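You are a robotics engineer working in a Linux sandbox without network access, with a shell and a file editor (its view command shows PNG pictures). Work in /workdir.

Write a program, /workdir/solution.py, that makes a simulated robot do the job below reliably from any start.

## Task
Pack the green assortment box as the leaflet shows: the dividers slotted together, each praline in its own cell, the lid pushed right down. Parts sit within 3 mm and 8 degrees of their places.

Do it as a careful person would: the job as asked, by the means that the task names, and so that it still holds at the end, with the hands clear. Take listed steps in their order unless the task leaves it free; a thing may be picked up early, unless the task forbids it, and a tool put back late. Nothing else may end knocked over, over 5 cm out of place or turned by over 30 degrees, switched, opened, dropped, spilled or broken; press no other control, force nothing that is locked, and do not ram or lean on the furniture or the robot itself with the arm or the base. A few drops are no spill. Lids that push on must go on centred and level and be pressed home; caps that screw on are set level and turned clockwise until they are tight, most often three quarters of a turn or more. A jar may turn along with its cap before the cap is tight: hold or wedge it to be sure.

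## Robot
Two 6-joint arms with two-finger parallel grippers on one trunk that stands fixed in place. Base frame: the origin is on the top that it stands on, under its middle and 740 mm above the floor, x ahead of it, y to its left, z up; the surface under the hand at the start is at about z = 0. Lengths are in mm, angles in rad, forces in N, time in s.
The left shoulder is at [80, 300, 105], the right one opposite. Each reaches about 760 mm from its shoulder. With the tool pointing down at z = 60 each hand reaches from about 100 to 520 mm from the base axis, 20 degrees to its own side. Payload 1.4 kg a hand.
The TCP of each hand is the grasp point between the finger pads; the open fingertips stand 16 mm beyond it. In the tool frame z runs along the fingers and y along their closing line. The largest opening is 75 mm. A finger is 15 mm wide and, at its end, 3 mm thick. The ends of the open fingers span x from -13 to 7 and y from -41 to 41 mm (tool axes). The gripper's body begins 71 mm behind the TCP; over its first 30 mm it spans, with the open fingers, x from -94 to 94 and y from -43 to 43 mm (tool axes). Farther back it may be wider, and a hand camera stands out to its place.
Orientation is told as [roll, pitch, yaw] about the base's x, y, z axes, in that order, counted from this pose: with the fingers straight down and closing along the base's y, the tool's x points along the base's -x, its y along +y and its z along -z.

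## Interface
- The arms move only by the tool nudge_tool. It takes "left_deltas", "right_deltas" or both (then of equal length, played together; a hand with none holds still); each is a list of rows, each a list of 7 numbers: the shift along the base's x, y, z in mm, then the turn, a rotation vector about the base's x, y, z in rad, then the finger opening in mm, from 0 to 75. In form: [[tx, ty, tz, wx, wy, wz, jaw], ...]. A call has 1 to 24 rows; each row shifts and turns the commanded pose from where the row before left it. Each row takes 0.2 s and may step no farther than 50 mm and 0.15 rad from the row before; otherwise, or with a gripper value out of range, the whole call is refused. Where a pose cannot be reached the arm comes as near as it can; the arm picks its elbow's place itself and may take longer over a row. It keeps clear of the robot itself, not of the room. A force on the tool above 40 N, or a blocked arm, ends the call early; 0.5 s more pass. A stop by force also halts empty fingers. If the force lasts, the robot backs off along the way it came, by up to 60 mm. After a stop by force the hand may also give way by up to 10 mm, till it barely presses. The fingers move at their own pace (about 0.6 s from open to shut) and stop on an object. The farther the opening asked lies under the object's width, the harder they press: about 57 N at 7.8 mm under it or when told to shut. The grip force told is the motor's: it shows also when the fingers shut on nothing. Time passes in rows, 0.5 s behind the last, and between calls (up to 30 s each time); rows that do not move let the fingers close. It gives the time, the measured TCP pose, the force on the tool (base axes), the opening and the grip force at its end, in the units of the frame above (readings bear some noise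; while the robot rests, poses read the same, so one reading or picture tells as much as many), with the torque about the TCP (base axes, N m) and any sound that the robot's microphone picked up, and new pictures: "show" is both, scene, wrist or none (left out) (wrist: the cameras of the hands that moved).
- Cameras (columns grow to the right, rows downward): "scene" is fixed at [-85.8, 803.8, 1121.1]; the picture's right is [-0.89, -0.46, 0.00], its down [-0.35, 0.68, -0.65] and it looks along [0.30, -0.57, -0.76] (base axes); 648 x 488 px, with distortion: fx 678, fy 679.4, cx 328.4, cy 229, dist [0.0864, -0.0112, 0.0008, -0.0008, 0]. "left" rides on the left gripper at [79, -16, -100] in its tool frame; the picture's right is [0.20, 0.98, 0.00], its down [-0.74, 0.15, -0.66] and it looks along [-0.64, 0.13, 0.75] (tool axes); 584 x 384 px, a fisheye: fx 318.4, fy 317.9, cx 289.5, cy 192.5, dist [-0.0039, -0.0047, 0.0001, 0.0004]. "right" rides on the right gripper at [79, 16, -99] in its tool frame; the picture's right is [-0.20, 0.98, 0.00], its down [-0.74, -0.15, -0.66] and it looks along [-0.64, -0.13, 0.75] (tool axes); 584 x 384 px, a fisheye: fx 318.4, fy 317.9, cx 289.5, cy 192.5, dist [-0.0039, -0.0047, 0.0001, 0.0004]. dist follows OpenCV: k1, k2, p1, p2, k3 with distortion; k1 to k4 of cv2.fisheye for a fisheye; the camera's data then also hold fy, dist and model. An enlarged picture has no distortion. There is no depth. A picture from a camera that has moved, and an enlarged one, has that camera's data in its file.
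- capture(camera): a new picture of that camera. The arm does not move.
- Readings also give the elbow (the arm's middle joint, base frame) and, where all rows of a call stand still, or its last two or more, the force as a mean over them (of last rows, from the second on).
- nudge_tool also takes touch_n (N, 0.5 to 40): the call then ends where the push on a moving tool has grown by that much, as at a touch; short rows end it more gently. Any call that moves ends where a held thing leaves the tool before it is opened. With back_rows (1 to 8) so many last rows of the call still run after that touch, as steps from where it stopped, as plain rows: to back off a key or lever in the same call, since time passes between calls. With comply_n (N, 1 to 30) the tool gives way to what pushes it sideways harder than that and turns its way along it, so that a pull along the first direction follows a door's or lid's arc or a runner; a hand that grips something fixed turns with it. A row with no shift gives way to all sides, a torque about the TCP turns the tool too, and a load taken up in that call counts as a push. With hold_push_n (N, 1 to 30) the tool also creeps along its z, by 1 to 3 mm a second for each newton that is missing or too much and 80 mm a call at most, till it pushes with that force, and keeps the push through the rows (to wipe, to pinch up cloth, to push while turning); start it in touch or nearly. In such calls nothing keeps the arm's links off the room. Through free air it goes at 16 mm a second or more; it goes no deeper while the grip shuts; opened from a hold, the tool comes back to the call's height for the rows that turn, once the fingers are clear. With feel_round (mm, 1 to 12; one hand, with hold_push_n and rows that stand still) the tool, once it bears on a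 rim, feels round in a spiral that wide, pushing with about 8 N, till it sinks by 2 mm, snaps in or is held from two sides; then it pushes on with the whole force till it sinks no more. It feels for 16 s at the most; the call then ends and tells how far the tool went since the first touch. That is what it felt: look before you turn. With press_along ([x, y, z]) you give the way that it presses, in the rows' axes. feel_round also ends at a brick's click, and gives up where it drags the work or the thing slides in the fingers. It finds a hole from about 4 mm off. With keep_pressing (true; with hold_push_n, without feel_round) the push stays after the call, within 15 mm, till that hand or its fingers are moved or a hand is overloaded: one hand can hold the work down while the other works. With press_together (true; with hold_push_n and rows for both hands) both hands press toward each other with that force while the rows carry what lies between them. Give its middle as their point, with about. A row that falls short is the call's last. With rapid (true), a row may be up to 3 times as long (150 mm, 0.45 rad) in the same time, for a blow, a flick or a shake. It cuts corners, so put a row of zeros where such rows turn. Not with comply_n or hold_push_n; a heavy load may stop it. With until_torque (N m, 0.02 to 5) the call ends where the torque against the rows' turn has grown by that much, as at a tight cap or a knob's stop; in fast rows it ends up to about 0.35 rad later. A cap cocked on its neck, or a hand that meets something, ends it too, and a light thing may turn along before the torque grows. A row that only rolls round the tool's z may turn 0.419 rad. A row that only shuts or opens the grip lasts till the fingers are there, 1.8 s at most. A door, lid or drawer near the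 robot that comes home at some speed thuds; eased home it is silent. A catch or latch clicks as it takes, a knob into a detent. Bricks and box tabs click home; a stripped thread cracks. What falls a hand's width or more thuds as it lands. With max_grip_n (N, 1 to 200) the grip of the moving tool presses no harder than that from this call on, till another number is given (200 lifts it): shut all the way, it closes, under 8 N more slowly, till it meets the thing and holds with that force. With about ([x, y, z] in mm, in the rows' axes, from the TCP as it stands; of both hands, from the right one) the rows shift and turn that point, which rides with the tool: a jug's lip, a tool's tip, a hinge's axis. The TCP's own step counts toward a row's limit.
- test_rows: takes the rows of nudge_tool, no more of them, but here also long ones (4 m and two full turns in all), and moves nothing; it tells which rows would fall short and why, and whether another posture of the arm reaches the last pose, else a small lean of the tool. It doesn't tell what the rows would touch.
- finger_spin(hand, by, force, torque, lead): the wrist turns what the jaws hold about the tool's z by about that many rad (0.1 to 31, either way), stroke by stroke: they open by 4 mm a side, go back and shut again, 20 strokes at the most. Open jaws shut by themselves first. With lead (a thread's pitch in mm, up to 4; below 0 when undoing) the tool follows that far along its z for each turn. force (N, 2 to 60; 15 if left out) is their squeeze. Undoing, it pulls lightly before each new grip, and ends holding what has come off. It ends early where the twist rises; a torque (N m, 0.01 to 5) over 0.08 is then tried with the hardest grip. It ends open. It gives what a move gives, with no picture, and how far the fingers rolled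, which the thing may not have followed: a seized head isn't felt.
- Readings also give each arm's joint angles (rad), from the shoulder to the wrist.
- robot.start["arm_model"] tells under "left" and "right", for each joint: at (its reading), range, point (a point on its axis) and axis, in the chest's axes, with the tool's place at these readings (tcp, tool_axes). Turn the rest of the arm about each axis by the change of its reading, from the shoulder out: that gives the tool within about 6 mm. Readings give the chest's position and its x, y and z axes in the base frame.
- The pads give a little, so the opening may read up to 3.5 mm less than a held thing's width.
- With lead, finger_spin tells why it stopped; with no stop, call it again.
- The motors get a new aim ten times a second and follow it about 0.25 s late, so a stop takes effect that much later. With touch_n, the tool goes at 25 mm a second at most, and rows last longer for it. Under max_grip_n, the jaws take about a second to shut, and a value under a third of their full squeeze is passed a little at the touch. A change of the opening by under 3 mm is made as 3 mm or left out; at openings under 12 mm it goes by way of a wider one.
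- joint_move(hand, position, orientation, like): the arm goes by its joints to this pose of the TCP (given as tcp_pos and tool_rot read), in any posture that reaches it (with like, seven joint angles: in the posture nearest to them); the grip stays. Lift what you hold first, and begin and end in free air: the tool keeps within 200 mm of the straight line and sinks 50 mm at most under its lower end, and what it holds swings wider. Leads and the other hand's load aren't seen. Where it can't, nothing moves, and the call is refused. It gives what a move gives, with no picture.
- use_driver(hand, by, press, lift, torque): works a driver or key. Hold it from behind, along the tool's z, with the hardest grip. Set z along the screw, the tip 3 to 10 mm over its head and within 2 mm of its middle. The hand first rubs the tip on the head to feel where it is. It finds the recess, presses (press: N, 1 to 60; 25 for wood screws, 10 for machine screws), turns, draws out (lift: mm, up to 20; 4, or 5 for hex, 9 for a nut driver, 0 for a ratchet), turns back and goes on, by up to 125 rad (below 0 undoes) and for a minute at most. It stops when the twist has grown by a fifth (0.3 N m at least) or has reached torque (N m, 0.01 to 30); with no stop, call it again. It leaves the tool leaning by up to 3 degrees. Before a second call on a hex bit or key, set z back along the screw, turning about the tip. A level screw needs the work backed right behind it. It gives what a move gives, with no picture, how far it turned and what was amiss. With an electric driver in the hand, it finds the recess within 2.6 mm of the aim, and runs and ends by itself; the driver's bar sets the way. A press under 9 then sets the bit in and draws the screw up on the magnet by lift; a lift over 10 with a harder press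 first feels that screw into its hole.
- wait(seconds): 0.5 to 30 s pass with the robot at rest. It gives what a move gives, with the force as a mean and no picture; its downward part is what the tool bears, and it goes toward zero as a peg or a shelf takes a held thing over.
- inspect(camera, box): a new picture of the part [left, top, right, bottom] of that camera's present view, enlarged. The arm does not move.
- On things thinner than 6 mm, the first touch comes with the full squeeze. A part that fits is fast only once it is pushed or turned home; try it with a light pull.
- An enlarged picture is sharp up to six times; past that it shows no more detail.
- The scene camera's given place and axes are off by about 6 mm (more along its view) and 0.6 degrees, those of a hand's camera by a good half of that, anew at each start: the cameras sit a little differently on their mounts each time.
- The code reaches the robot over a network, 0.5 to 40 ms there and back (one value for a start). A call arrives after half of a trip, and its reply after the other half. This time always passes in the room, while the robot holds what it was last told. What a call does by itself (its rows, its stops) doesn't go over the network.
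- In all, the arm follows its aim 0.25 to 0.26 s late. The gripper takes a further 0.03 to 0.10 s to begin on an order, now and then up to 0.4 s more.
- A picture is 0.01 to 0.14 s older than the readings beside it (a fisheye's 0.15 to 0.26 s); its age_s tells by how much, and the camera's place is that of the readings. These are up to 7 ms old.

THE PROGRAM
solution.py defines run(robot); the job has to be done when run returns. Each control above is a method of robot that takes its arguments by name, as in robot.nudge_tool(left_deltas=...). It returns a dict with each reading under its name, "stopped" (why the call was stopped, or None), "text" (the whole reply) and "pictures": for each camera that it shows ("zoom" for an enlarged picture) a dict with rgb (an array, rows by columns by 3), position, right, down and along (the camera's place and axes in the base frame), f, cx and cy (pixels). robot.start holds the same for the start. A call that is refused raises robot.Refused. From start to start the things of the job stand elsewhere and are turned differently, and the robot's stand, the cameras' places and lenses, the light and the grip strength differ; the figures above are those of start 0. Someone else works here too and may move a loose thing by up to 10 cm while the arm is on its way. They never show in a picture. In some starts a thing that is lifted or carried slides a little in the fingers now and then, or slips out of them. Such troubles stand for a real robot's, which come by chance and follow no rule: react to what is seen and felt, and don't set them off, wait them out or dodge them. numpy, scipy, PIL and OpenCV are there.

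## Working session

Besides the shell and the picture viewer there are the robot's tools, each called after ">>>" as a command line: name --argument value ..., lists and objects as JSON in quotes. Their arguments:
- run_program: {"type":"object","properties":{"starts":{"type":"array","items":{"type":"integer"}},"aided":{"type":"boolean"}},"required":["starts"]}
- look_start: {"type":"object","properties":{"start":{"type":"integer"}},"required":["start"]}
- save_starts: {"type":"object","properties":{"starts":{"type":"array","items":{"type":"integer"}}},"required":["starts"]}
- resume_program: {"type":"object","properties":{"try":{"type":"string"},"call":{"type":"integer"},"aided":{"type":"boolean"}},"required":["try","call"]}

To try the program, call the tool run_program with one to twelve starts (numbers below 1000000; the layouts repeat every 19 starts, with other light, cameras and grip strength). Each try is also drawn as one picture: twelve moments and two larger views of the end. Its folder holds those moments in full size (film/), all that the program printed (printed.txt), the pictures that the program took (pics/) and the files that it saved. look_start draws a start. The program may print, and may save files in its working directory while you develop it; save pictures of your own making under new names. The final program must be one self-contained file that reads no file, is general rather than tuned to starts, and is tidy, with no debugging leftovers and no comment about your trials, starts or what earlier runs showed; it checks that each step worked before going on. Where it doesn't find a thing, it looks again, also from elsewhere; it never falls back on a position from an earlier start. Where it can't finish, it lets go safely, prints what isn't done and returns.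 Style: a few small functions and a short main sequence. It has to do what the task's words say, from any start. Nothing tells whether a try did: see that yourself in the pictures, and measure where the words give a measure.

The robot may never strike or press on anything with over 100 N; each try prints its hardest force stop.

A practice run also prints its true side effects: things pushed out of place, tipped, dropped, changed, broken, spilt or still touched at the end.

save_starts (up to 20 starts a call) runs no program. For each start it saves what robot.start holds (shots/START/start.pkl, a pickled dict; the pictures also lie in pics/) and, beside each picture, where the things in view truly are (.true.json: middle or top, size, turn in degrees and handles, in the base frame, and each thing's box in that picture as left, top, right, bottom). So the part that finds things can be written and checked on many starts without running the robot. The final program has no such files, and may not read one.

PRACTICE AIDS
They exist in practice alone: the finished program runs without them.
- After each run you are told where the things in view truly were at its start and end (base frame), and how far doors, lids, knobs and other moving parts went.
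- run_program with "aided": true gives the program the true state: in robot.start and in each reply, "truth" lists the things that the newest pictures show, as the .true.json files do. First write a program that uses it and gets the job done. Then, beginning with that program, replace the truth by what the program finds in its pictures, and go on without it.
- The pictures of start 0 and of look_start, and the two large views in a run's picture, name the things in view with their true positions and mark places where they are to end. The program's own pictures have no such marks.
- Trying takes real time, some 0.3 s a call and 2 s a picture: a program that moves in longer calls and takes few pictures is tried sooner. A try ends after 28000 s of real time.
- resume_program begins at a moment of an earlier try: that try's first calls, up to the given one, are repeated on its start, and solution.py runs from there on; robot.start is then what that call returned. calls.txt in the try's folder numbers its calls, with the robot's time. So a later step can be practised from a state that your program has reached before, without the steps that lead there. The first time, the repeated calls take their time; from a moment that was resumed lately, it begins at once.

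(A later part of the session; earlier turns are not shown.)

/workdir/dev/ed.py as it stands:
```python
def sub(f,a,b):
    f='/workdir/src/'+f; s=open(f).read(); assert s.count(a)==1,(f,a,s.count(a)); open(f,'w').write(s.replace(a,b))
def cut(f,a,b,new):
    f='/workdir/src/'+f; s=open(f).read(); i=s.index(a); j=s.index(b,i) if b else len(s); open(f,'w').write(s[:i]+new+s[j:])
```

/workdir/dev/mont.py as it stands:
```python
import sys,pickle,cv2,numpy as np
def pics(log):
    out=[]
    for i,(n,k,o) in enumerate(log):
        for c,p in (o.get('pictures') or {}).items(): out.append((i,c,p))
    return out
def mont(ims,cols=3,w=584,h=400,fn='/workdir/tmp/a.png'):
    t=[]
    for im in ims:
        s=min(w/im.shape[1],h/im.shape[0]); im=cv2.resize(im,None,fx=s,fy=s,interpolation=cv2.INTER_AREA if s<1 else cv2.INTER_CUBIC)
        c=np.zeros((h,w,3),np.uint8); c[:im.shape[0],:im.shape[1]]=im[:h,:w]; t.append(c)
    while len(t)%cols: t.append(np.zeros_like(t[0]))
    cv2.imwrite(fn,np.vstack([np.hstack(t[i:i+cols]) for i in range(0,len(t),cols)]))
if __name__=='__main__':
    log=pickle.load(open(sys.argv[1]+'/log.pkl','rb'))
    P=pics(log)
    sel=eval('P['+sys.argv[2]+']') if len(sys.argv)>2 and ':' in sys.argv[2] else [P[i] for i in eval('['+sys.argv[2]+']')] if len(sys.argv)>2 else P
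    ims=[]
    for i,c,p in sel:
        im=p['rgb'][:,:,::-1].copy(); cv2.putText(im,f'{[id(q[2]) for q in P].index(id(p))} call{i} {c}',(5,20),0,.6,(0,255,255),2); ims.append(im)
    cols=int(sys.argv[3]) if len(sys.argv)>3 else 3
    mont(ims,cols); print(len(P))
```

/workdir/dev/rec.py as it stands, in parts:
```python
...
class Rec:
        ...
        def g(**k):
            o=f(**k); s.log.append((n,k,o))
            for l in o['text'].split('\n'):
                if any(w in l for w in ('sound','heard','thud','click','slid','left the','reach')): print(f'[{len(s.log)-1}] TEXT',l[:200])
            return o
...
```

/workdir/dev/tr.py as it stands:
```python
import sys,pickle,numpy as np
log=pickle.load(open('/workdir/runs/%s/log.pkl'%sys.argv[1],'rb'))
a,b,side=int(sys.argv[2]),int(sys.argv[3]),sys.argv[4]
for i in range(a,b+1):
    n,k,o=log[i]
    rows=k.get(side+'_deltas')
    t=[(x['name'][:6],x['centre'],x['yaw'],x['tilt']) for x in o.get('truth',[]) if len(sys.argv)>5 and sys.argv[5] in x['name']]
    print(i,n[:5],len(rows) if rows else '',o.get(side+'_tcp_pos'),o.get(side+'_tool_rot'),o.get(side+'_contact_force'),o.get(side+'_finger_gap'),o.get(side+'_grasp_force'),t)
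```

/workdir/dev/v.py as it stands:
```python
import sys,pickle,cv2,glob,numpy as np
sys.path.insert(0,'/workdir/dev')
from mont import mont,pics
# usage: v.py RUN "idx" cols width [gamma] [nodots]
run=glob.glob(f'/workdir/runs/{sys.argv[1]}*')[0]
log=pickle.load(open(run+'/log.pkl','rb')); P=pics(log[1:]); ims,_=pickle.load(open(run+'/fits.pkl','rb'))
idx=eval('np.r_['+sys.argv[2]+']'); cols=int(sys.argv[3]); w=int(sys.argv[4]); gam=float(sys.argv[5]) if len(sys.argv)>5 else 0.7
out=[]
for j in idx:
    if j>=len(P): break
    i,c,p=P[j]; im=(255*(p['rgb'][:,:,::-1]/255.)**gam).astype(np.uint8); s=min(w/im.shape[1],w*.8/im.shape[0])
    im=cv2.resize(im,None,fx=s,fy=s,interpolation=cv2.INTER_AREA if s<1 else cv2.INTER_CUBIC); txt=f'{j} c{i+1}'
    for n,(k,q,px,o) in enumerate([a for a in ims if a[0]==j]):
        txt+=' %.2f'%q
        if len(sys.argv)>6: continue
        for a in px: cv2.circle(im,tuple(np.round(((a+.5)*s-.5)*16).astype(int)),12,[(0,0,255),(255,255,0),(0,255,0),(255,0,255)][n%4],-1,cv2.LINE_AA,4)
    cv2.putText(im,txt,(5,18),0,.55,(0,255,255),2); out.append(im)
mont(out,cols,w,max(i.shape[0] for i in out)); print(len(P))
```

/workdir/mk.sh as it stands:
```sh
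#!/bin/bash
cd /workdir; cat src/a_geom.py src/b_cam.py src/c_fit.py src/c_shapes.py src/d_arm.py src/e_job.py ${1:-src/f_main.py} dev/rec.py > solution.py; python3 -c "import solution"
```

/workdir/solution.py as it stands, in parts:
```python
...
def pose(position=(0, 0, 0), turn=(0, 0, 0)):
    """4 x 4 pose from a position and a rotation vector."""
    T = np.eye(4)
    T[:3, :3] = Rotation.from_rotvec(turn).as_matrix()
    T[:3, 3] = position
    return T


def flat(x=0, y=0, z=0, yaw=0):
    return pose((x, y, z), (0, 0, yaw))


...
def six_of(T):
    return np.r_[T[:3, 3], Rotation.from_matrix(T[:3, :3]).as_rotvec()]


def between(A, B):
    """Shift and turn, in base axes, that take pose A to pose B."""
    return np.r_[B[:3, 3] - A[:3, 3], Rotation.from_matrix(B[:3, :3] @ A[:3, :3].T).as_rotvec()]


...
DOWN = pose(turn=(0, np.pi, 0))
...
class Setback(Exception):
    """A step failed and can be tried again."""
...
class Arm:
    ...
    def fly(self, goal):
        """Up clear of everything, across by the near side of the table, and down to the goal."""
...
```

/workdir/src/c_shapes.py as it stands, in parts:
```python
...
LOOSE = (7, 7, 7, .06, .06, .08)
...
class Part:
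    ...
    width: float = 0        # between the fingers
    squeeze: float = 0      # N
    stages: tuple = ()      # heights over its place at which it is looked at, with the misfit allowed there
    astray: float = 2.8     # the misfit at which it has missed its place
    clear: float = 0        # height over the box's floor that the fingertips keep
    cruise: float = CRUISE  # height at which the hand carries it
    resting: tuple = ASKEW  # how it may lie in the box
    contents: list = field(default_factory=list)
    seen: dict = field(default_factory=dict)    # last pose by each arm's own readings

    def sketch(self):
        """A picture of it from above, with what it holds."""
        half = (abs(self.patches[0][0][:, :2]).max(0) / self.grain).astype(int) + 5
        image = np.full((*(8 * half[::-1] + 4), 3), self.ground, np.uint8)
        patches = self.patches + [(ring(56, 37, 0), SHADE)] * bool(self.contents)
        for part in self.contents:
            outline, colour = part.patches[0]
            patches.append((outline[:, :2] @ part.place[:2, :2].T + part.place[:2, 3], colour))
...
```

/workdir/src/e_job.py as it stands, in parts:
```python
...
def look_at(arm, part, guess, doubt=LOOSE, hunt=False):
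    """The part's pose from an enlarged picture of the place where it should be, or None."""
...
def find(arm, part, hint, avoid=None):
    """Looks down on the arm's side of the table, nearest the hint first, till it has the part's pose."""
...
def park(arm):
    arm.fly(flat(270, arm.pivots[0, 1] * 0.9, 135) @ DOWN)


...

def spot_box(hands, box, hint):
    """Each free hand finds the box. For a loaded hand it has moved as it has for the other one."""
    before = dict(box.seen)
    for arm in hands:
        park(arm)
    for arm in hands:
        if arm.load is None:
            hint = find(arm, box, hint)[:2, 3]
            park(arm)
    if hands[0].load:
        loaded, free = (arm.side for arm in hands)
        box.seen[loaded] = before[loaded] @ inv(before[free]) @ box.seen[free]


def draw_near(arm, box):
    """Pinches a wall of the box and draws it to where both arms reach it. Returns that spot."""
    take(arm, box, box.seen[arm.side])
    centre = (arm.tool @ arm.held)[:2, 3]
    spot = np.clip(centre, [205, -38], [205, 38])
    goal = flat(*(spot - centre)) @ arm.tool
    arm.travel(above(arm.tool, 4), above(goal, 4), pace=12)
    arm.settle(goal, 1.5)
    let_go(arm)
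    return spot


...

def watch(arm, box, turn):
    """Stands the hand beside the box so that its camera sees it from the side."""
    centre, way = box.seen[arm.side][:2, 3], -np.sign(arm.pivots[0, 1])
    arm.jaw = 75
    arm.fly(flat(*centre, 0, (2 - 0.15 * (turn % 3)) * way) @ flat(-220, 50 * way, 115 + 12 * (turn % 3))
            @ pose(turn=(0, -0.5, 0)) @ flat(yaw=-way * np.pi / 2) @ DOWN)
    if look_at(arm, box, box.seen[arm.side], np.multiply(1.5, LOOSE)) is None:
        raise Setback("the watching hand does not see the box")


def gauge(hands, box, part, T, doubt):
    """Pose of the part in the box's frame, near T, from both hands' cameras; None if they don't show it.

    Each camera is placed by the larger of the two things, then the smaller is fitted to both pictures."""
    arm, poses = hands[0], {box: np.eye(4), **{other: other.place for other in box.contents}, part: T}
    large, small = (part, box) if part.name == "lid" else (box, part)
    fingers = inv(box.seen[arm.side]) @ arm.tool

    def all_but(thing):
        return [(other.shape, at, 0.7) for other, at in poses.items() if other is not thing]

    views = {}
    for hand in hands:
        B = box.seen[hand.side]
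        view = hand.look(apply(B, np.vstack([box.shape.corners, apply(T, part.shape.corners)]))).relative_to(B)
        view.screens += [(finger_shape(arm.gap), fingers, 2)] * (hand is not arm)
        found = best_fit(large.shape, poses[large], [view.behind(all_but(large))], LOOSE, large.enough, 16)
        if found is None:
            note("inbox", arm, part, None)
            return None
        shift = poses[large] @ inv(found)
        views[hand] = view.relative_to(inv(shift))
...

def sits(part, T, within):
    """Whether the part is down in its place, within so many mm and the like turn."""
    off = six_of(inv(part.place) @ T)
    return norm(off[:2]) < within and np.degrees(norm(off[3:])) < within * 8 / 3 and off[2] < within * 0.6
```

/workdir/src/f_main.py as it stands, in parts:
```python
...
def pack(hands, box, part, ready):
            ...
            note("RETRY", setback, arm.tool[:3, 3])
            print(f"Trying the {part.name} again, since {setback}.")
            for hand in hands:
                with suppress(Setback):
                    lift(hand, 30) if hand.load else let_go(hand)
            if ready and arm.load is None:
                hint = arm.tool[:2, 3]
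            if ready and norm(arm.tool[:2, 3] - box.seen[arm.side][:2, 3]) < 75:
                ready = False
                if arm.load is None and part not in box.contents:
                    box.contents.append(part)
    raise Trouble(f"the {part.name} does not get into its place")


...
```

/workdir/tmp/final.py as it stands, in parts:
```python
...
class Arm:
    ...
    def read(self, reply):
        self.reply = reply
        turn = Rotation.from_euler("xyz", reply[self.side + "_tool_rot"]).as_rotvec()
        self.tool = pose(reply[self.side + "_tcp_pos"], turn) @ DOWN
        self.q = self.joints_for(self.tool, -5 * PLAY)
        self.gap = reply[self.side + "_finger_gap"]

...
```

```bash
cd /workdir && python3 dev/v.py 043_start97 "21,23" 2 900 0.6 && python3 dev/tr.py 043_start97 1124 1140 left "lid" | cut -c1-190
```

```text
299
1124 nudge 4 [333.2, 117.3, 71.8] [-0.157, 0.042, -1.749] [-0.3, 0.7, -0.2] 26.5 0.1 [('assort', [340.0, 111.0, 33.0], -103.0, 7)]
1125 nudge 2 [335.6, 115.5, 71.4] [-0.147, 0.037, -1.747] [0.9, -1.3, 0.2] 26.5 0.0 [('assort', [340.0, 111.0, 33.0], -103.0, 7)]
1126 inspe  None None None None None [('assort', [340.0, 111.0, 33.0], -103.0, 7)]
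1127 nudge 2 [338.5, 117.4, 70.2] [-0.145, 0.031, -1.733] [3.8, -2.2, 0.9] 26.5 0.0 [('assort', [340.0, 111.0, 33.0], -103.0, 7)]
1128 nudge 2 [336.6, 115.3, 69.9] [-0.148, 0.033, -1.751] [1.9, -2.8, -0.2] 26.5 0.0 [('assort', [340.0, 111.0, 33.0], -103.0, 7)]
1129 nudge 2 [334.8, 124.1, 57.0] [-0.166, 0.042, -1.733] [-0.3, -0.3, 0.9] 26.5 0.0 [('assort', [339.0, 111.0, 33.0], -103.0, 7)]
1130 joint  [334.5, 124.0, 57.1] [-0.166, 0.044, -1.735] [0.9, -0.9, 0.1] 26.5 0.1 [('assort', [339.0, 111.0, 33.0], -103.0, 7)]
1131 nudge 3 [338.3, 118.2, 58.8] [-0.153, 0.035, -1.742] [0.2, 0.7, 0.0] 26.5 0.0 [('assort', [339.0, 111.0, 33.0], -103.0, 7)]
1132 nudge 2 [336.6, 117.3, 57.3] [-0.155, 0.035, -1.745] [-1.6, 0.5, -0.4] 26.5 0.0 [('assort', [339.0, 111.0, 33.0], -103.0, 7)]
1133 nudge 2 [338.6, 115.9, 59.2] [-0.147, 0.031, -1.745] [3.0, -2.2, 1.2] 26.5 0.1 [('assort', [339.0, 111.0, 33.0], -103.0, 7)]
1134 nudge 2 [335.7, 117.5, 56.5] [-0.155, 0.037, -1.747] [0.0, -1.0, -1.4] 26.5 0.0 [('assort', [339.0, 111.0, 33.0], -103.0, 7)]
1135 nudge 2 [336.4, 116.8, 57.1] [-0.154, 0.033, -1.747] [0.4, 0.3, -0.9] 26.5 0.0 [('assort', [339.0, 111.0, 33.0], -103.0, 7)]
1136 nudge 2 [338.7, 114.6, 59.1] [-0.145, 0.028, -1.747] [3.3, -2.7, 1.0] 26.5 0.1 [('assort', [339.0, 111.0, 33.0], -103.0, 7)]
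1137 nudge 2 [338.4, 115.1, 58.7] [-0.146, 0.03, -1.747] [-1.0, 0.7, -1.1] 26.5 0.1 [('assort', [339.0, 111.0, 33.0], -103.0, 7)]
1138 nudge 2 [337.7, 115.3, 57.6] [-0.148, 0.031, -1.747] [-1.3, 0.3, 0.3] 26.5 0.1 [('assort', [339.0, 111.0, 33.0], -103.0, 7)]
1139 nudge 1 [337.7, 115.4, 57.7] [-0.148, 0.031, -1.747] [-2.2, 0.1, -1.6] 26.5 0.1 [('assort', [339.0, 111.0, 33.0], -103.0, 7)]
1140 nudge 1 [337.4, 115.1, 57.8] [-0.148, 0.031, -1.749] [-2.2, 1.7, -0.2] 16.3 21.3 [('assort', [339.0, 111.0, 33.0], -103.0, 7)]
```

View /workdir/tmp/a.png

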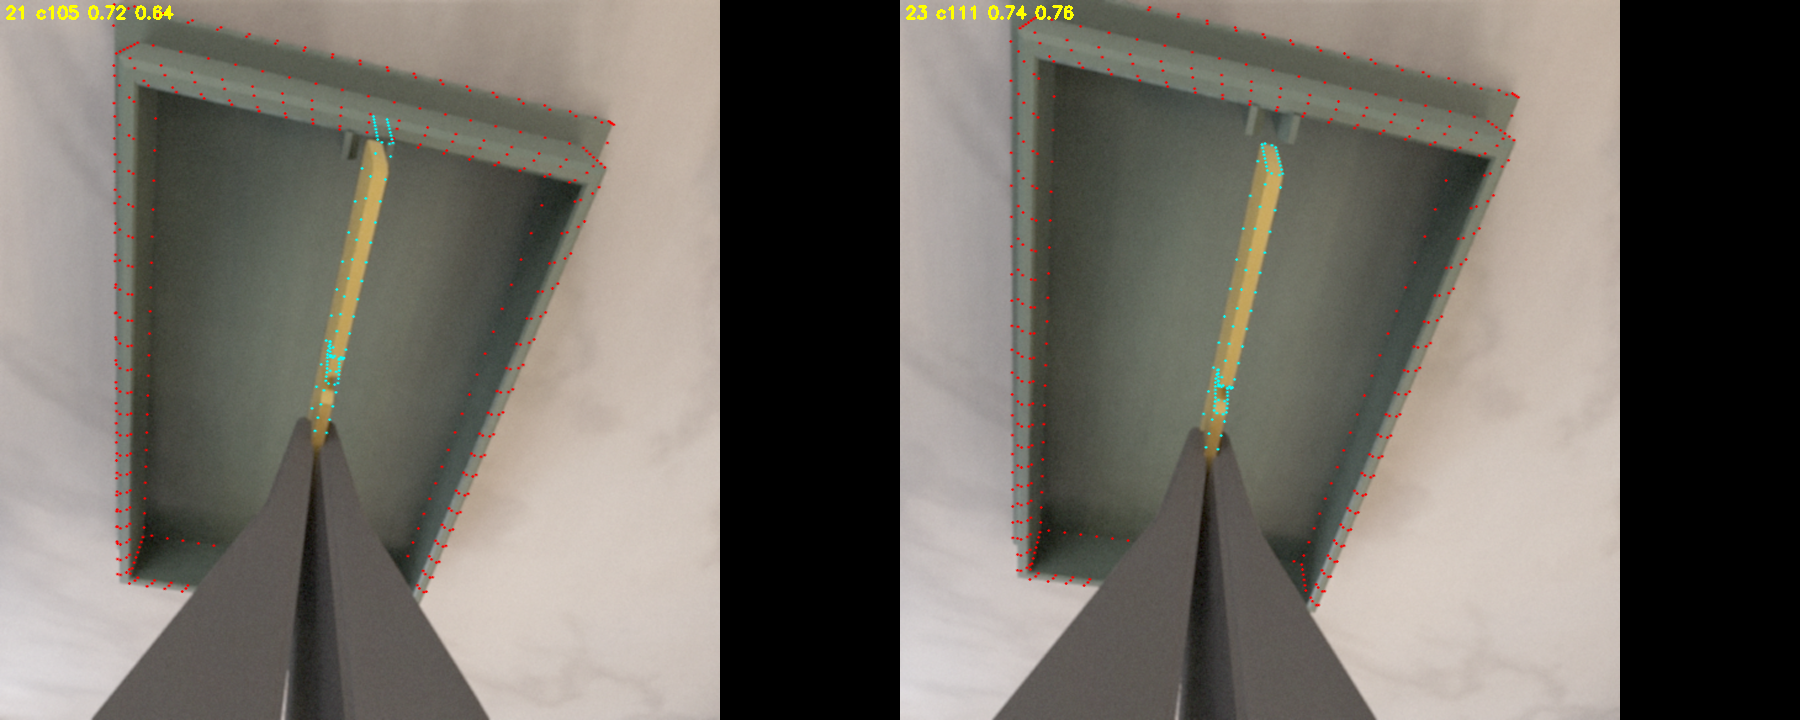

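```bash
cd /workdir && cat > dev/flips.py <<'E'
import glob,re,sys,numpy as np,collections
tot=collections.Counter(); 
for d in sorted(sum([glob.glob('/workdir/runs/%s*'%p) for p in sys.argv[1:]],[])):
    lines=open(d+'/full.txt').read().split('\n'); step=None; n=0; fl=collections.Counter(); g=collections.Counter(); last=[]
    for l in lines:
        if 'STEP' in l: step=l.split()[-1]
        if 'gripped' in l or 'RETRY' in l: n=0
        m=re.match(r'\[(\d+)\] fit (\d+) \[(.*?)\] q (\S+) .* tries (\d+) d \[(.*?)\]',l)
        if m: last=(last+[np.array(m[6].split(),float)])[-3:]
        if '] in box [' in l:
            n+=1; g[step]+=1
            if n>2:
                tot[step,'n']+=1
                for k,name in enumerate('hw'):
                    if np.hypot(*last[k][3:5])>1.2: fl[step+'_'+name]+=1; tot[step,name]+=1
    if fl or g['divider']>24 or g['lid']>7 or g['praline']>40: print(d[14:],dict(g),dict(fl))
print(sorted(tot.items()))
E
python3 dev/flips.py 032 033 034 041 042 043
```

```text
033_start48 {'divider': 16, 'praline': 24, 'lid': 9} {}
033_start50 {'divider': 21, 'praline': 20, 'lid': 8} {}
033_start52 {'divider': 19, 'praline': 21, 'lid': 8} {}
033_start54 {'divider': 25, 'praline': 23, 'lid': 3} {}
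034_start57 {'divider': 25, 'praline': 25, 'lid': 5} {}
034_start61 {'divider': 18, 'praline': 23, 'lid': 8} {}
034_start64 {'divider': 23, 'praline': 25, 'lid': 8} {}
034_start66 {'divider': 30, 'praline': 26, 'lid': 5} {'lid_h': 2, 'lid_w': 2}
041_start71 {'divider': 31, 'praline': 24, 'lid': 4} {'lid_w': 2}
041_start72 {'divider': 22, 'praline': 18, 'lid': 4} {'lid_w': 1}
041_start77 {'divider': 19, 'praline': 20, 'lid': 9} {}
042_start47 {'divider': 25, 'praline': 26, 'lid': 6} {}
042_start81 {'divider': 20, 'praline': 21, 'lid': 9} {}
042_start84 {'divider': 28, 'praline': 21, 'lid': 5} {}
043_start91 {'divider': 30, 'praline': 22, 'lid': 5} {}
043_start94 {'divider': 19, 'praline': 200} {}
043_start97 {'divider': 60, 'praline': 24, 'lid': 11} {'divider_h': 30, 'lid_h': 1, 'lid_w': 1}
[(('divider', 'h'), 30), (('divider', 'n'), 1005), (('lid', 'h'), 3), (('lid', 'n'), 176), (('lid', 'w'), 6), (('praline', 'n'), 799)]
```

```bash
cd /workdir && cat > dev/meet.py <<'E'
import glob,pickle,sys,numpy as np
np.set_printoptions(precision=2,suppress=True)
for d in sorted(sum([glob.glob('/workdir/runs/%s*'%p) for p in sys.argv[1:]],[])):
    L=pickle.load(open(d+'/log.pkl','rb')); seen=[]; mn=(1e9,)
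    for i,(n,k,o) in enumerate(L):
        if 'left_tcp_pos' not in o: continue
        a,b=np.array(o['left_tcp_pos']),np.array(o['right_tcp_pos']); dist=np.linalg.norm((a-b)[:2])
        if dist<mn[0]: mn=(round(dist),i)
        if 'other arm' in o['text'] and (not seen or i-seen[-1]>150):
            seen.append(i); print('   ',d[14:],i,'L' if 'left_deltas' in k else 'R','dist %.0f'%dist,a,o['left_tool_rot'],b,o['right_tool_rot'],o['left_finger_gap'],o['right_finger_gap'])
    print(d[14:],mn,end='; ')
E
python3 dev/meet.py 032_start13 032_start17 041_start70 041_start74 043 | cut -c1-420
```

```text
    032_start13 572 R dist 187 [251.6 225.2 116. ] [-0.49, -0.007, -0.424] [230.2  39.9  54.6] [-0.003, 0.024, 1.412] 75.1 21.1
032_start13 (182, 610);     032_start17 287 R dist 181 [271.6 245.5 114.8] [-0.483, 0.0, -0.422] [231.7  69.2  53.5] [0.013, 0.019, 0.892] 74.9 22.1
032_start17 (177, 301);     041_start70 562 R dist 187 [252.8 224.5 115.3] [-0.489, -0.005, -0.428] [230.7  39.   54.6] [-0.009, 0.035, 1.419] 75.0 20.8
041_start70 (183, 578);     041_start74 303 R dist 182 [271.  246.6 115.1] [-0.482, -0.004, -0.428] [228.5  69.9  42.1] [0.0, 0.025, 0.894] 75.0 21.1
041_start74 (178, 311); 043_start62 (160, 14); 043_start66 (162, 746); 043_start89 (210, 380); 043_start90 (203, 370); 043_start91 (178, 371); 043_start92 (154, 14);     043_start93 278 R dist 182 [261.8 250.7 115.5] [-0.48, -0.007, -0.424] [232.9  70.6  56.8] [0.014, 0.011, 0.889] 74.4 21.8
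    043_start93 590 R dist 184 [264.6 250.1 147.8] [-0.456, -0.059, -0.419] [233.4  68.4  85. ] [-0.011, 0.023, 0.881] 74.4 75.0
043_start93 (182, 278);     043_start94 354 R dist 157 [254.4 198.6 116.8] [-0.485, 0.007, -0.42] [211.3  47.4  60.4] [-0.005, -0.066, 0.894] 74.9 21.6
    043_start94 505 R dist 167 [219.7 202.1 128.7] [-0.477, 0.012, -0.267] [211.   35.5  82.2] [-0.017, -0.033, 0.93] 74.9 21.6
    043_start94 659 R dist 166 [220.8 201.2 129.1] [-0.484, 0.005, -0.271] [209.9  35.1  77.7] [-0.019, -0.028, 0.934] 74.9 21.6
    043_start94 811 R dist 169 [188.1 201.8 139.5] [-0.487, -0.002, -0.117] [211.1  34.1  86.8] [-0.03, -0.019, 0.932] 74.9 21.6
    043_start94 962 R dist 157 [254.5 199.6 115.5] [-0.483, 0.012, -0.415] [211.8  48.7  59. ] [-0.009, -0.075, 0.914] 74.9 21.6
    043_start94 1114 R dist 167 [220.9 203.2 126.6] [-0.485, 0.007, -0.269] [211.5  36.8  75.2] [-0.029, -0.047, 0.908] 74.9 21.6
    043_start94 1266 R dist 166 [221.5 202.  127.5] [-0.491, 0.002, -0.274] [212.6  36.   72.4] [-0.028, -0.042, 0.906] 74.9 21.6
    043_start94 1420 R dist 173 [187.2 201.2 141.2] [-0.485, 0.001, -0.12] [209.9  30.2  87.4] [-0.039, -0.007, 0.93] 74.9 21.6
    043_start94 1571 R dist 157 [254.3 198.8 115.7] [-0.482, 0.012, -0.417] [213.6  47.5  65.1] [-0.017, -0.075, 0.885] 74.9 21.6
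    043_start94 1722 R dist 163 [221.7 202.9 125.7] [-0.485, 0.009, -0.267] [211.7  40.7  77.9] [-0.016, -0.039, 0.937] 74.9 21.6
    043_start94 1883 R dist 175 [192.1 203.5 137.5] [-0.48, -0.002, -0.117] [211.2  29.5  92.5] [-0.045, 0.004, 0.928] 74.9 21.6
    043_start94 2034 R dist 170 [190.8 202.4 137.7] [-0.487, -0.001, -0.122] [208.7  33.   82.1] [-0.026, -0.003, 0.93] 74.9 21.6
    043_start94 2186 R dist 156 [254.  199.  114.3] [-0.482, 0.01, -0.422] [213.2  48.4  64.2] [0.005, -0.072, 0.941] 74.9 21.6
043_start94 (147, 408); 043_start95 (191, 650); 043_start96 (198, 574); 043_start97 (188, 1074); 043_start98 (180, 648); 
```

```bash
cd /workdir && python3 - <<'E'
import sys; sys.path.insert(0,'dev')
from ed import sub,cut
cut('e_job.py','def spot_box(','def draw_near(','''def spot_box(hands, box, hint):
    """Each free hand finds the box. For a loaded hand it has moved as it has for the other one."""
    for arm in hands:
        park(arm)
    for arm in hands:
        if arm.load is None:
            hint = find(arm, box, hint)[:2, 3]
            park(arm)
    if hands[0].load:
        loaded, free = (arm.side for arm in hands)
        move = between(box.spotted[free], box.seen[free])
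        box.seen[loaded] = flat(*move[:2]) @ box.spotted[loaded] @ flat(yaw=move[5])
    box.spotted = dict(box.seen)


''')
cut('e_job.py','def watch(','def gauge(','''def watch(arm, box, attempt):
    """Stands the hand beside the box, clear of the other one, so that its camera sees it from the side."""
    way, back = -np.sign(arm.pivots[0, 1]), attempt % 3
    centre = min((B[:2, 3] for B in box.seen.values()), key=lambda centre: way * centre[1])
    arm.jaw = 75
    arm.fly(flat(*centre, 0, (2 - 0.15 * back) * way) @ flat(-235 - 20 * back, 50 * way, 115 + 12 * back)
            @ pose(turn=(0, -0.5, 0)) @ flat(yaw=-way * np.pi / 2) @ DOWN)
    if look_at(arm, box, box.seen[arm.side], np.multiply(1.5, LOOSE)) is None:
        raise Setback("the watching hand does not see the box")


''')
sub('e_job.py','arm.fly(flat(270, arm.pivots[0, 1] * 0.9, 135) @ DOWN)','arm.fly(flat(270, arm.pivots[0, 1] * 1.1, 135) @ DOWN)')
sub('c_shapes.py','''    seen: dict = field(default_factory=dict)    # last pose by each arm's own readings
''','''    seen: dict = field(default_factory=dict)        # last pose by each arm's own readings,
    spotted: dict = field(default_factory=dict)     # and the one that the last search gave
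''')
cut('e_job.py','def sits(',None,'''def sits(part, T, within):
    """Whether the part is down in its place, within so many mm and the like turn. The box itself centres its lid."""
    off = six_of(inv(part.place) @ T)
    centred = norm(off[:2]) < within * (2 if part.name == "lid" else 1)
    return centred and np.degrees(norm(off[3:])) < within * 8 / 3 and off[2] < within * 0.6
''')
sub('f_main.py','            for hand in hands:\n','            for hand in hands[:1] if ready else hands:\n')
sub('f_main.py','                ready = False\n','                ready = arm.load is None and part.name == "lid"     # under its lid the box can\'t be found anew\n')
E
./mk.sh && grep -n "under its lid\|spotted" solution.py
```

```text
436:    spotted: dict = field(default_factory=dict)     # and the one that the last search gave
867:        move = between(box.spotted[free], box.seen[free])
868:        box.seen[loaded] = flat(*move[:2]) @ box.spotted[loaded] @ flat(yaw=move[5])
869:    box.spotted = dict(box.seen)
1094:                ready = arm.load is None and part.name == "lid"     # under its lid the box can't be found anew
```

```bash
cd /workdir && ls && wc -l src/*.py solution.py && cat mk.sh fin.sh
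```

```text
dev
fin.sh
mk.sh
pics
runs
shots
solution.py
src
src_019
src_021
src_023
src_031
src_034
src_042
start0
tmp
    69 src/a_geom.py
    46 src/b_cam.py
   176 src/c_fit.py
   196 src/c_shapes.py
   204 src/d_arm.py
   351 src/e_job.py
    86 src/f_main.py
  1167 solution.py
  2295 total
#!/bin/bash
cd /workdir; cat src/a_geom.py src/b_cam.py src/c_fit.py src/c_shapes.py src/d_arm.py src/e_job.py ${1:-src/f_main.py} dev/rec.py > solution.py; python3 -c "import solution"
#!/bin/bash
cd /workdir; cat src/a_geom.py src/b_cam.py src/c_fit.py src/c_shapes.py src/d_arm.py src/e_job.py src/f_main.py | grep -v '^ *note(' > ${1:-solution.py}
```

```bash
cd /workdir && cat src/e_job.py src/f_main.py
```

```text
# ---------------------------------------------------------------- finding things

RACK = Shape([np.vstack([ring(90, 40, -5), ring(90, 40, 3.5)])])
FARTHEST = 380      # the hand keeps this side of the leaflet while it searches


def is_whole(view, part, T):
    """Whether the top of the divider at T is in sight and has one colour from end to end."""
    end = [part.shape.corners[:, 0].max(), 0, 0]
    top = apply(T, np.outer([-.92, -.8, -.6, -.2, .2, .6, .8, .92], end) + [0, 0, 17])
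    tint = np.log(sample(view.soft, view.pixels(top)) + 0.03) @ part.shape.tint
    seen = in_sight(view, top)
    return seen.sum() > 6 and np.ptp(tint[seen]) < 0.22


def turn_of_bars(view, T):
    """By how much the bars on the praline at T are turned, from the direction in which its top is striped."""
    disc = np.array([(x, y, 24) for x in range(-14, 15) for y in range(-14, 15) if np.hypot(x, y) < 15]) * [.5, .5, 1]
    top = sample(view.soft, view.pixels(apply(T, disc)))
    turns = np.radians(np.arange(-90, 90, 2))
    waves = np.exp(2j * np.pi / 4.32 * disc[:, :2] @ [np.cos(turns - 0.28), np.sin(turns - 0.28)])
    return turns[norm(waves.T @ (top - top.mean(0)), axis=1).argmax()]


def praline_poses(part, view, guesses):
    """The likeliest poses near guesses that may be turned wrongly, or may have taken its side for its top."""
    turns = [0] if part.symmetric else np.radians(np.arange(0, 360, 15))
    starts = [flat(*share * (T - view.pose)[:2, 3]) @ T @ flat(yaw=turn)
              for T in guesses for share in (0, 0.06, 0.12) for turn in turns]
    fits = sorted((fit(part.shape, T, T, [view], LOOSE) for T in starts), key=lambda result: -result[1])
    return [T @ flat(yaw=turn_of_bars(view, T) * part.symmetric) for T, _ in fits if not part.off_colour(view, T)][:3]


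def look_at(arm, part, guess, doubt=LOOSE, hunt=False):
    """The part's pose from an enlarged picture of the place where it should be, or None."""
    view = arm.look(apply(guess, part.shape.corners * (1 + 0.5 * hunt)))
    radius = np.ptp(part.shape.corners[:, 0]) / 2 + 40 + 40 * ("divider" in part.name)
    guesses = (likely_places(part, view, guess[:3, 3], radius) if hunt else []) + [guess]
    for guess in praline_poses(part, view, guesses) if hunt and "praline" in part.name else guesses:
        screens = [(other.shape, guess @ other.place, 0.5) for other in part.contents]
        screens += [(RACK, guess, 0)] * ("divider" in part.name)
        T = best_fit(part.shape, guess, [view.behind(screens)], doubt, part.enough, 40 * (part.name in ("box", "lid")))
        if T is None or part.off_colour(view, T):
            continue
        if hunt and "divider" in part.name and not is_whole(view, part, T):
            note("not whole")
            continue
        if part.symmetric and any(other[:3, 0] @ T[:3, 0] < 0 for other in part.seen.values()):
            T = T @ HALF_TURN
        part.seen[arm.side] = T
        return T
    return None


def hover(arm, spot, height, short):
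    """Stands the hand so far short of the spot, which its camera then sees between the fingers."""
    spot = np.r_[min(spot[0], FARTHEST), spot[1]]
    arm.jaw = 75
    arm.fly(flat(*spot, height, arm.bearing(spot)) @ flat(-min(short, arm.reach(spot) - 150)) @ DOWN)


def find(arm, part, hint, avoid=None):
    """Looks down on the arm's side of the table, nearest the hint first, till it has the part's pose."""
    def allowed(T):
        return (100 < T[0, 3] < FARTHEST + 190 and tilt_of(T) < 0.35 and abs(T[2, 3] - part.base) < 32
                and (avoid is None or norm(T[:2, 3] - avoid[:2, 3]) > 60))

    spots = [np.array([x, y + arm.pivots[0, 1]]) for x in (190, 270, 350) for y in (-300, -150, 0, 150, 300)]
    spots = [spot for spot in spots if 120 < arm.reach(spot) < 440 and abs(spot[1]) < 500]
    for count, spot in enumerate([hint] + sorted(spots, key=lambda spot: norm(spot - hint))):
        hover(arm, spot, 150, 70)
        for guess in likely_places(part, arm.look(), [*spot, part.base], 200):
            if allowed(guess):
                hover(arm, guess[:2, 3], 120, 25 + 12 * (count % 3))
                T = look_at(arm, part, guess, hunt=True)
                if T is not None and allowed(T):
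                    return T
    raise Trouble(f"the {part.name} is nowhere to be seen")


# ---------------------------------------------------------------- picking up

RUN_UP = 2.8        # the fingers shut in strides: from this far off a praline, their last stride ends gently on it


def set_gap(arm, gap):
    """Brings the fingers to an exact opening, each time from a wider one."""
    ask = gap
    for tries_left in range(4, -1, -1):
        arm.fingers(ask)
        note("gap", arm.gap - gap)
        if abs(arm.gap - gap) < 0.45 or not tries_left:
            return
        ask -= np.clip(0.6 * (arm.gap - gap), -0.5, 0.5)
        arm.fingers(gap + 7.5 + 0.3 * tries_left)


def grip_on(arm, part, T):
    """The tool's pose in the part's frame, at the grip that suits the arm best."""
    return min((flat(x, y, part.tips + TIP, yaw) @ DOWN for x, y, yaw in part.grips),
               key=lambda grip: arm.reach((T @ grip)[:2, 3]) + 300 * abs(arm.wrist(T @ grip)))


def take(arm, part, T, see=look_at):
    """Comes down on the part, looking again on the way, and grips it."""
    def again(*how):
        found = see(arm, part, T, *how)
        if found is None or found[:3, 0] @ T[:3, 0] < 0.9:
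            raise Setback(f"the {part.name} no longer lies as it did")
        return found

    grip, depth = grip_on(arm, part, T), part.shape.corners[:, 2].max() - part.tips
    arm.jaw = part.width + 40
    arm.fly(above(T @ grip, depth + 36))
    arm.reset_aim()
    T = again(LEVEL if "divider" in part.name else LOOSE, "praline" in part.name)
    arm.jaw = part.width + 11
    arm.settle(above(T @ grip, depth + 16), 2)
    arm.settle(above(T @ grip, min(depth, 10) + 5), 1.2)
    T = again(CLOSE)
    for height, within in ((min(depth, 10) + 2, 1.2), (4, 1.5), (0, 0.8)):
        arm.settle(above(T @ grip, height), within)
    miss = (inv(arm.tool) @ T @ grip)[:3, 3]
    if norm(miss) > 4:
        raise Setback(f"the fingers don't get round the {part.name}")
    arm.held, arm.source = flat(y=-miss[1]) @ inv(arm.tool) @ T, arm.tool
    if "praline" in part.name:
        set_gap(arm, part.width + RUN_UP)
    arm.fingers(0, part.squeeze)
    if not arm.holds(part, 2.2):
        raise Setback(f"the fingers shut beside the {part.name}")
    arm.load = part
    note("gripped", arm, part, grip)


def lift(arm, height):
    arm.travel(above(arm.tool, 8), pace=4)
    arm.travel(above(arm.tool, height - 8), pace=15)


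def let_go(arm):
    """Opens the fingers, but not so far that they are wedged between walls, and lifts them clear."""
    arm.load = None
    arm.fingers(min(arm.gap + 10, 75))
    if arm.gap < arm.jaw - 1.8:
        note("WEDGED", arm.gap, arm.jaw)
        arm.fingers(arm.gap - 3.2)
    lift(arm, 30)


def put_back(arm):
    """Sets the load down where it was taken."""
    arm.fly(above(arm.source, 30))
    arm.travel(above(arm.source, 2), pace=4)
    let_go(arm)


def park(arm):
    arm.fly(flat(270, arm.pivots[0, 1] * 1.1, 135) @ DOWN)


# ---------------------------------------------------------------- the box

def spot_box(hands, box, hint):
    """Each free hand finds the box. For a loaded hand it has moved as it has for the other one."""
    for arm in hands:
        park(arm)
    for arm in hands:
        if arm.load is None:
            hint = find(arm, box, hint)[:2, 3]
            park(arm)
    if hands[0].load:
        loaded, free = (arm.side for arm in hands)
        move = between(box.spotted[free], box.seen[free])
        box.seen[loaded] = flat(*move[:2]) @ box.spotted[loaded] @ flat(yaw=move[5])
    box.spotted = dict(box.seen)


def draw_near(arm, box):
    """Pinches a wall of the box and draws it to where both arms reach it. Returns that spot."""
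    take(arm, box, box.seen[arm.side])
    centre = (arm.tool @ arm.held)[:2, 3]
    spot = np.clip(centre, [205, -38], [205, 38])
    goal = flat(*(spot - centre)) @ arm.tool
    arm.travel(above(arm.tool, 4), above(goal, 4), pace=12)
    arm.settle(goal, 1.5)
    let_go(arm)
    return spot


def locate_box(hands, box):
    """Finds the box, and draws it nearer, by a wall beside an empty cell, if one of the arms can't work at it."""
    box.grips = [(x, y, yaw) for x in (0, -PITCH, PITCH) for y in (38.6, -38.6) for yaw in (0, np.pi)
                 if all(norm(part.place[:2, 3] - (x, y)) > 25 for part in box.contents) and (x == 0 or box.contents)]
    hint = box.seen.get(hands[0].side, flat(260))[:2, 3]
    for limit in (412 if box.contents else 392, 412, np.inf):
        spot_box(hands, box, hint)
        reach = {arm: arm.reach(box.seen[arm.side][:2, 3]) for arm in hands}
        if max(reach.values()) < limit or not box.grips:
            return
        hint = draw_near(min((arm for arm in hands if arm.load is None), key=reach.get), box)


def watch(arm, box, attempt):
    """Stands the hand beside the box, clear of the other one, so that its camera sees it from the side."""
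    way, back = -np.sign(arm.pivots[0, 1]), attempt % 3
    centre = min((B[:2, 3] for B in box.seen.values()), key=lambda centre: way * centre[1])
    arm.jaw = 75
    arm.fly(flat(*centre, 0, (2 - 0.15 * back) * way) @ flat(-235 - 20 * back, 50 * way, 115 + 12 * back)
            @ pose(turn=(0, -0.5, 0)) @ flat(yaw=-way * np.pi / 2) @ DOWN)
    if look_at(arm, box, box.seen[arm.side], np.multiply(1.5, LOOSE)) is None:
        raise Setback("the watching hand does not see the box")


def gauge(hands, box, part, T, doubt):
    """Pose of the part in the box's frame, near T, from both hands' cameras; None if they don't show it.

    Each camera is placed by the larger of the two things, then the smaller is fitted to both pictures."""
    arm, poses = hands[0], {box: np.eye(4), **{other: other.place for other in box.contents}, part: T}
    large, small = (part, box) if part.name == "lid" else (box, part)
    fingers = inv(box.seen[arm.side]) @ arm.tool

    def all_but(thing):
        return [(other.shape, at, 0.7) for other, at in poses.items() if other is not thing]

    views = {}
    for hand in hands:
        B = box.seen[hand.side]
        view = hand.look(apply(B, np.vstack([box.shape.corners, apply(T, part.shape.corners)]))).relative_to(B)
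        view.screens += [(finger_shape(arm.gap), fingers, 2)] * (hand is not arm)
        found = best_fit(large.shape, poses[large], [view.behind(all_but(large))], LOOSE, large.enough, 16)
        if found is None:
            note("inbox", arm, part, None)
            return None
        shift = poses[large] @ inv(found)
        views[hand] = view.relative_to(inv(shift))
        if hand is arm:
            fingers = shift @ fingers
        if small is box or hand is arm and arm.load:
            poses[small] = shift @ (T if small is part else np.eye(4))
    found = best_fit(small.shape, poses[small], [view.behind(all_but(small)) for view in views.values()],
                     doubt if small is part else STANDING, 0.28 if arm.load is small else 0.4)
    if found is None:
        note("inbox", arm, part, None)
        return None
    poses[small] = found
    for hand, view in views.items():
        box.seen[hand.side] = hand.lens.pose @ inv(view.pose) @ poses[box]
    T = inv(poses[box]) @ poses[part]
    if arm.load:
        arm.held = inv(arm.tool) @ box.seen[arm.side] @ T
    note("inbox", arm, part, T)
    return T


def misfit(part, T, goal):
    """How far the part's underside is beside the goal and above it, at the worst corner."""
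    corners = part.shape.corners[part.shape.corners[:, 2] < 1]
    off = apply(T, corners) - apply(goal, corners)
    return norm(off[:, :2], axis=1).max(), off[:, 2].max()


def carried(arm, box):
    """The pose of the hand's load in the box's frame."""
    return inv(box.seen[arm.side]) @ arm.tool @ arm.held


def tool_for(arm, box, height):
    """The tool's pose that holds its load so high over its place."""
    return box.seen[arm.side] @ above(arm.load.place, height) @ inv(arm.held)


def carry_over(arm, box):
    """Brings the load over its place, whichever way round suits the wrist."""
    part = arm.load
    lift(arm, 40)
    if abs(arm.wrist(tool_for(arm, box, 0))) > np.pi / 2:
        if part.symmetric:
            part.place = part.place @ HALF_TURN
        elif not any("praline" in other.name for other in box.contents if other is not part):
            box.seen = {side: B @ HALF_TURN for side, B in box.seen.items()}
    arm.fly(tool_for(arm, box, 42))
    arm.reset_aim()


def lower_in(hands, box, stage):
    """Lines the load up over its place and lowers it in stages, starting anew where it catches."""
    arm, part = hands[0], hands[0].load

    def level():
        return max(part.stages[stage][0], part.clear - inv(arm.held)[2] @ [0, 0, TIP, 1])

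    for _ in range(20):
        T = gauge(hands, box, part, carried(arm, box), SAGGING if part.clear and stage else PINCHED)
        if T is None:
            raise Setback(f"the cameras don't show the {part.name} over the box")
        now, (side, up) = T[2, 3] - FLOOR, misfit(part, T, above(part.place, level()))
        note("stage", stage, side, up)
        if up > (4 if part.clear else 2.2) or side > part.astray:
            stage = 0
        elif side < part.stages[stage][1] and not (part.clear and stage and now < level() - 1.2):
            if stage == len(part.stages) - 1:
                return
            stage += 1
        within = np.clip(0.7 * part.stages[stage][1], 0.55, 0.8 if stage < 2 else 1.2)
        if stage == 0 and not 18 < now < 26:
            arm.settle(tool_for(arm, box, 25 if now > 26 else 21), 1.5)
        elif stage > 0:
            for height in np.linspace(now, level(), 2 + int(abs(now - level()) / (6 if part.clear else 2.6)))[1:-1]:
                arm.settle(tool_for(arm, box, height), 1.5 if part.clear else within, 4)
        arm.settle(tool_for(arm, box, level()), within, 4 if stage else 8)
    raise Setback(f"the {part.name} does not go in")


def put_in(hands, box, force):
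    """Takes the load to its place, seats it and lets go."""
    arm, part = hands[0], hands[0].load
    side, up = misfit(part, carried(arm, box), part.place)
    inside = side < part.astray and up < 14
    if not inside:
        carry_over(arm, box)
    lower_in(hands, box, len(part.stages) - 1 if inside else 0)
    if part.name == "lid":
        for height in np.arange(carried(arm, box)[2, 3] - FLOOR - 3, 1, -3):
            arm.settle(tool_for(arm, box, height), 1.2, 3)
        arm.press(force)
    elif "divider" in part.name:
        arm.travel(tool_for(arm, box, -3), pace=3)
    let_go(arm)


def look_in(hands, box, part):
    """The pose in which the part lies at its place in the box, or None."""
    arm = hands[0]
    for aside in (0, 12):
        T = box.seen[arm.side] @ part.place
        arm.jaw = 75
        arm.fly(above(T @ grip_on(arm, part, T), 45 + aside) @ flat(-aside, aside))
        T = gauge(hands, box, part, part.place, part.resting)
        if T is not None:
            return T
    return None


def sits(part, T, within):
    """Whether the part is down in its place, within so many mm and the like turn. The box itself centres its lid."""
    off = six_of(inv(part.place) @ T)
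    centred = norm(off[:2]) < within * (2 if part.name == "lid" else 1)
    return centred and np.degrees(norm(off[3:])) < within * 8 / 3 and off[2] < within * 0.6


# ---------------------------------------------------------------- the job

CELLS = (("raspberry", 1, 1), ("white", 0, 1), ("dark", -1, 1),         # the leaflet's back row,
         ("pistachio", -1, -1), ("orange", 0, -1), ("violet", 1, -1))   # then its front row


def fetch(hands, box, part, T, hint):
    """Takes hold of the part: where it lies askew in the box, or else where the search finds it."""
    arm = hands[0]

    def see(arm, part, T, *_):
        T = gauge(hands, box, part, inv(box.seen[arm.side]) @ T, part.resting)
        return T if T is None else box.seen[arm.side] @ T

    B = box.seen[arm.side]
    where = find(arm, part, hint, B if "divider" in part.name else None) if T is None else B @ T
    if norm(where[:2, 3] - B[:2, 3]) < 75:
        part.tips = max(part.tips, part.clear)
    take(arm, part, where, look_at if T is None else see)


def pack(hands, box, part, ready):
    """Fetches the part and puts it in, till the pictures show it in its place."""
    arm, puts = hands[0], 2 * (part in box.contents)
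    hint = np.array([280, 0.85 * arm.pivots[0, 1]])
    for attempt in range(10):
        try:
            if not ready:
                locate_box(hands, box)
                watch(hands[1], box, attempt)
                ready = True
            if arm.load is None:
                T = look_in(hands, box, part) if part in box.contents else None
                if T is not None and sits(part, T, min(1.8 + 0.35 * puts, 3)):
                    return
                box.contents = [other for other in box.contents if other is not part]
                fetch(hands, box, part, T, hint)
            put_in(hands, box, 28 + 2 * min(puts, 1))
            box.contents.append(part)
            puts += 1
        except Setback as setback:
            note("RETRY", setback, arm.tool[:3, 3])
            print(f"Trying the {part.name} again, since {setback}.")
            for hand in hands[:1] if ready else hands:
                with suppress(Setback):
                    lift(hand, 30) if hand.load else let_go(hand)
            if ready and arm.load is None:
                hint = arm.tool[:2, 3]
            if ready and norm(arm.tool[:2, 3] - box.seen[arm.side][:2, 3]) < 75:
                ready = arm.load is None and part.name == "lid"     # under its lid the box can't be found anew
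                if arm.load is None and part not in box.contents:
                    box.contents.append(part)
    raise Trouble(f"the {part.name} does not get into its place")


def steps(left, right):
    """The leaflet's order, with the hand that packs and the hand that watches. The pralines get a second look."""
    dividers = [make_divider(True, flat(z=FLOOR))] + [make_divider(False, flat(x, 0, FLOOR, np.pi / 2))
                                                      for x in (-PITCH / 2, PITCH / 2)]
    pralines = [make_praline(kind, flat(column * PITCH, row * PITCH / 2, FLOOR)) for kind, column, row in CELLS]
    return ([((left, right), part) for part in dividers] + [((right, left), part) for part in pralines + pralines[:-1]]
            + [((left, right), make_lid())])


def run(robot):
    left, right, box = Arm(robot, "left"), Arm(robot, "right"), make_box()
    todo, last_hands = steps(left, right), None
    try:
        left.calibrate()
        right.calibrate()
        while todo:
            hands, part = todo[0]
            note("STEP", part.name)
            pack(hands, box, part, ready=hands == last_hands)
            todo, last_hands = todo[1:], hands
        print("Done: the box is packed and closed.")
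    except (Trouble, robot.Refused) as trouble:
        missing = dict.fromkeys(part.name for _, part in todo if part is todo[0][1] or part not in box.contents)
        print(f"Stopped, since {trouble}. Not done: {', '.join(missing)}.")
    for arm in (left, right):
        with suppress(Setback, robot.Refused):
            if arm.load:
                put_back(arm)
            park(arm)
```

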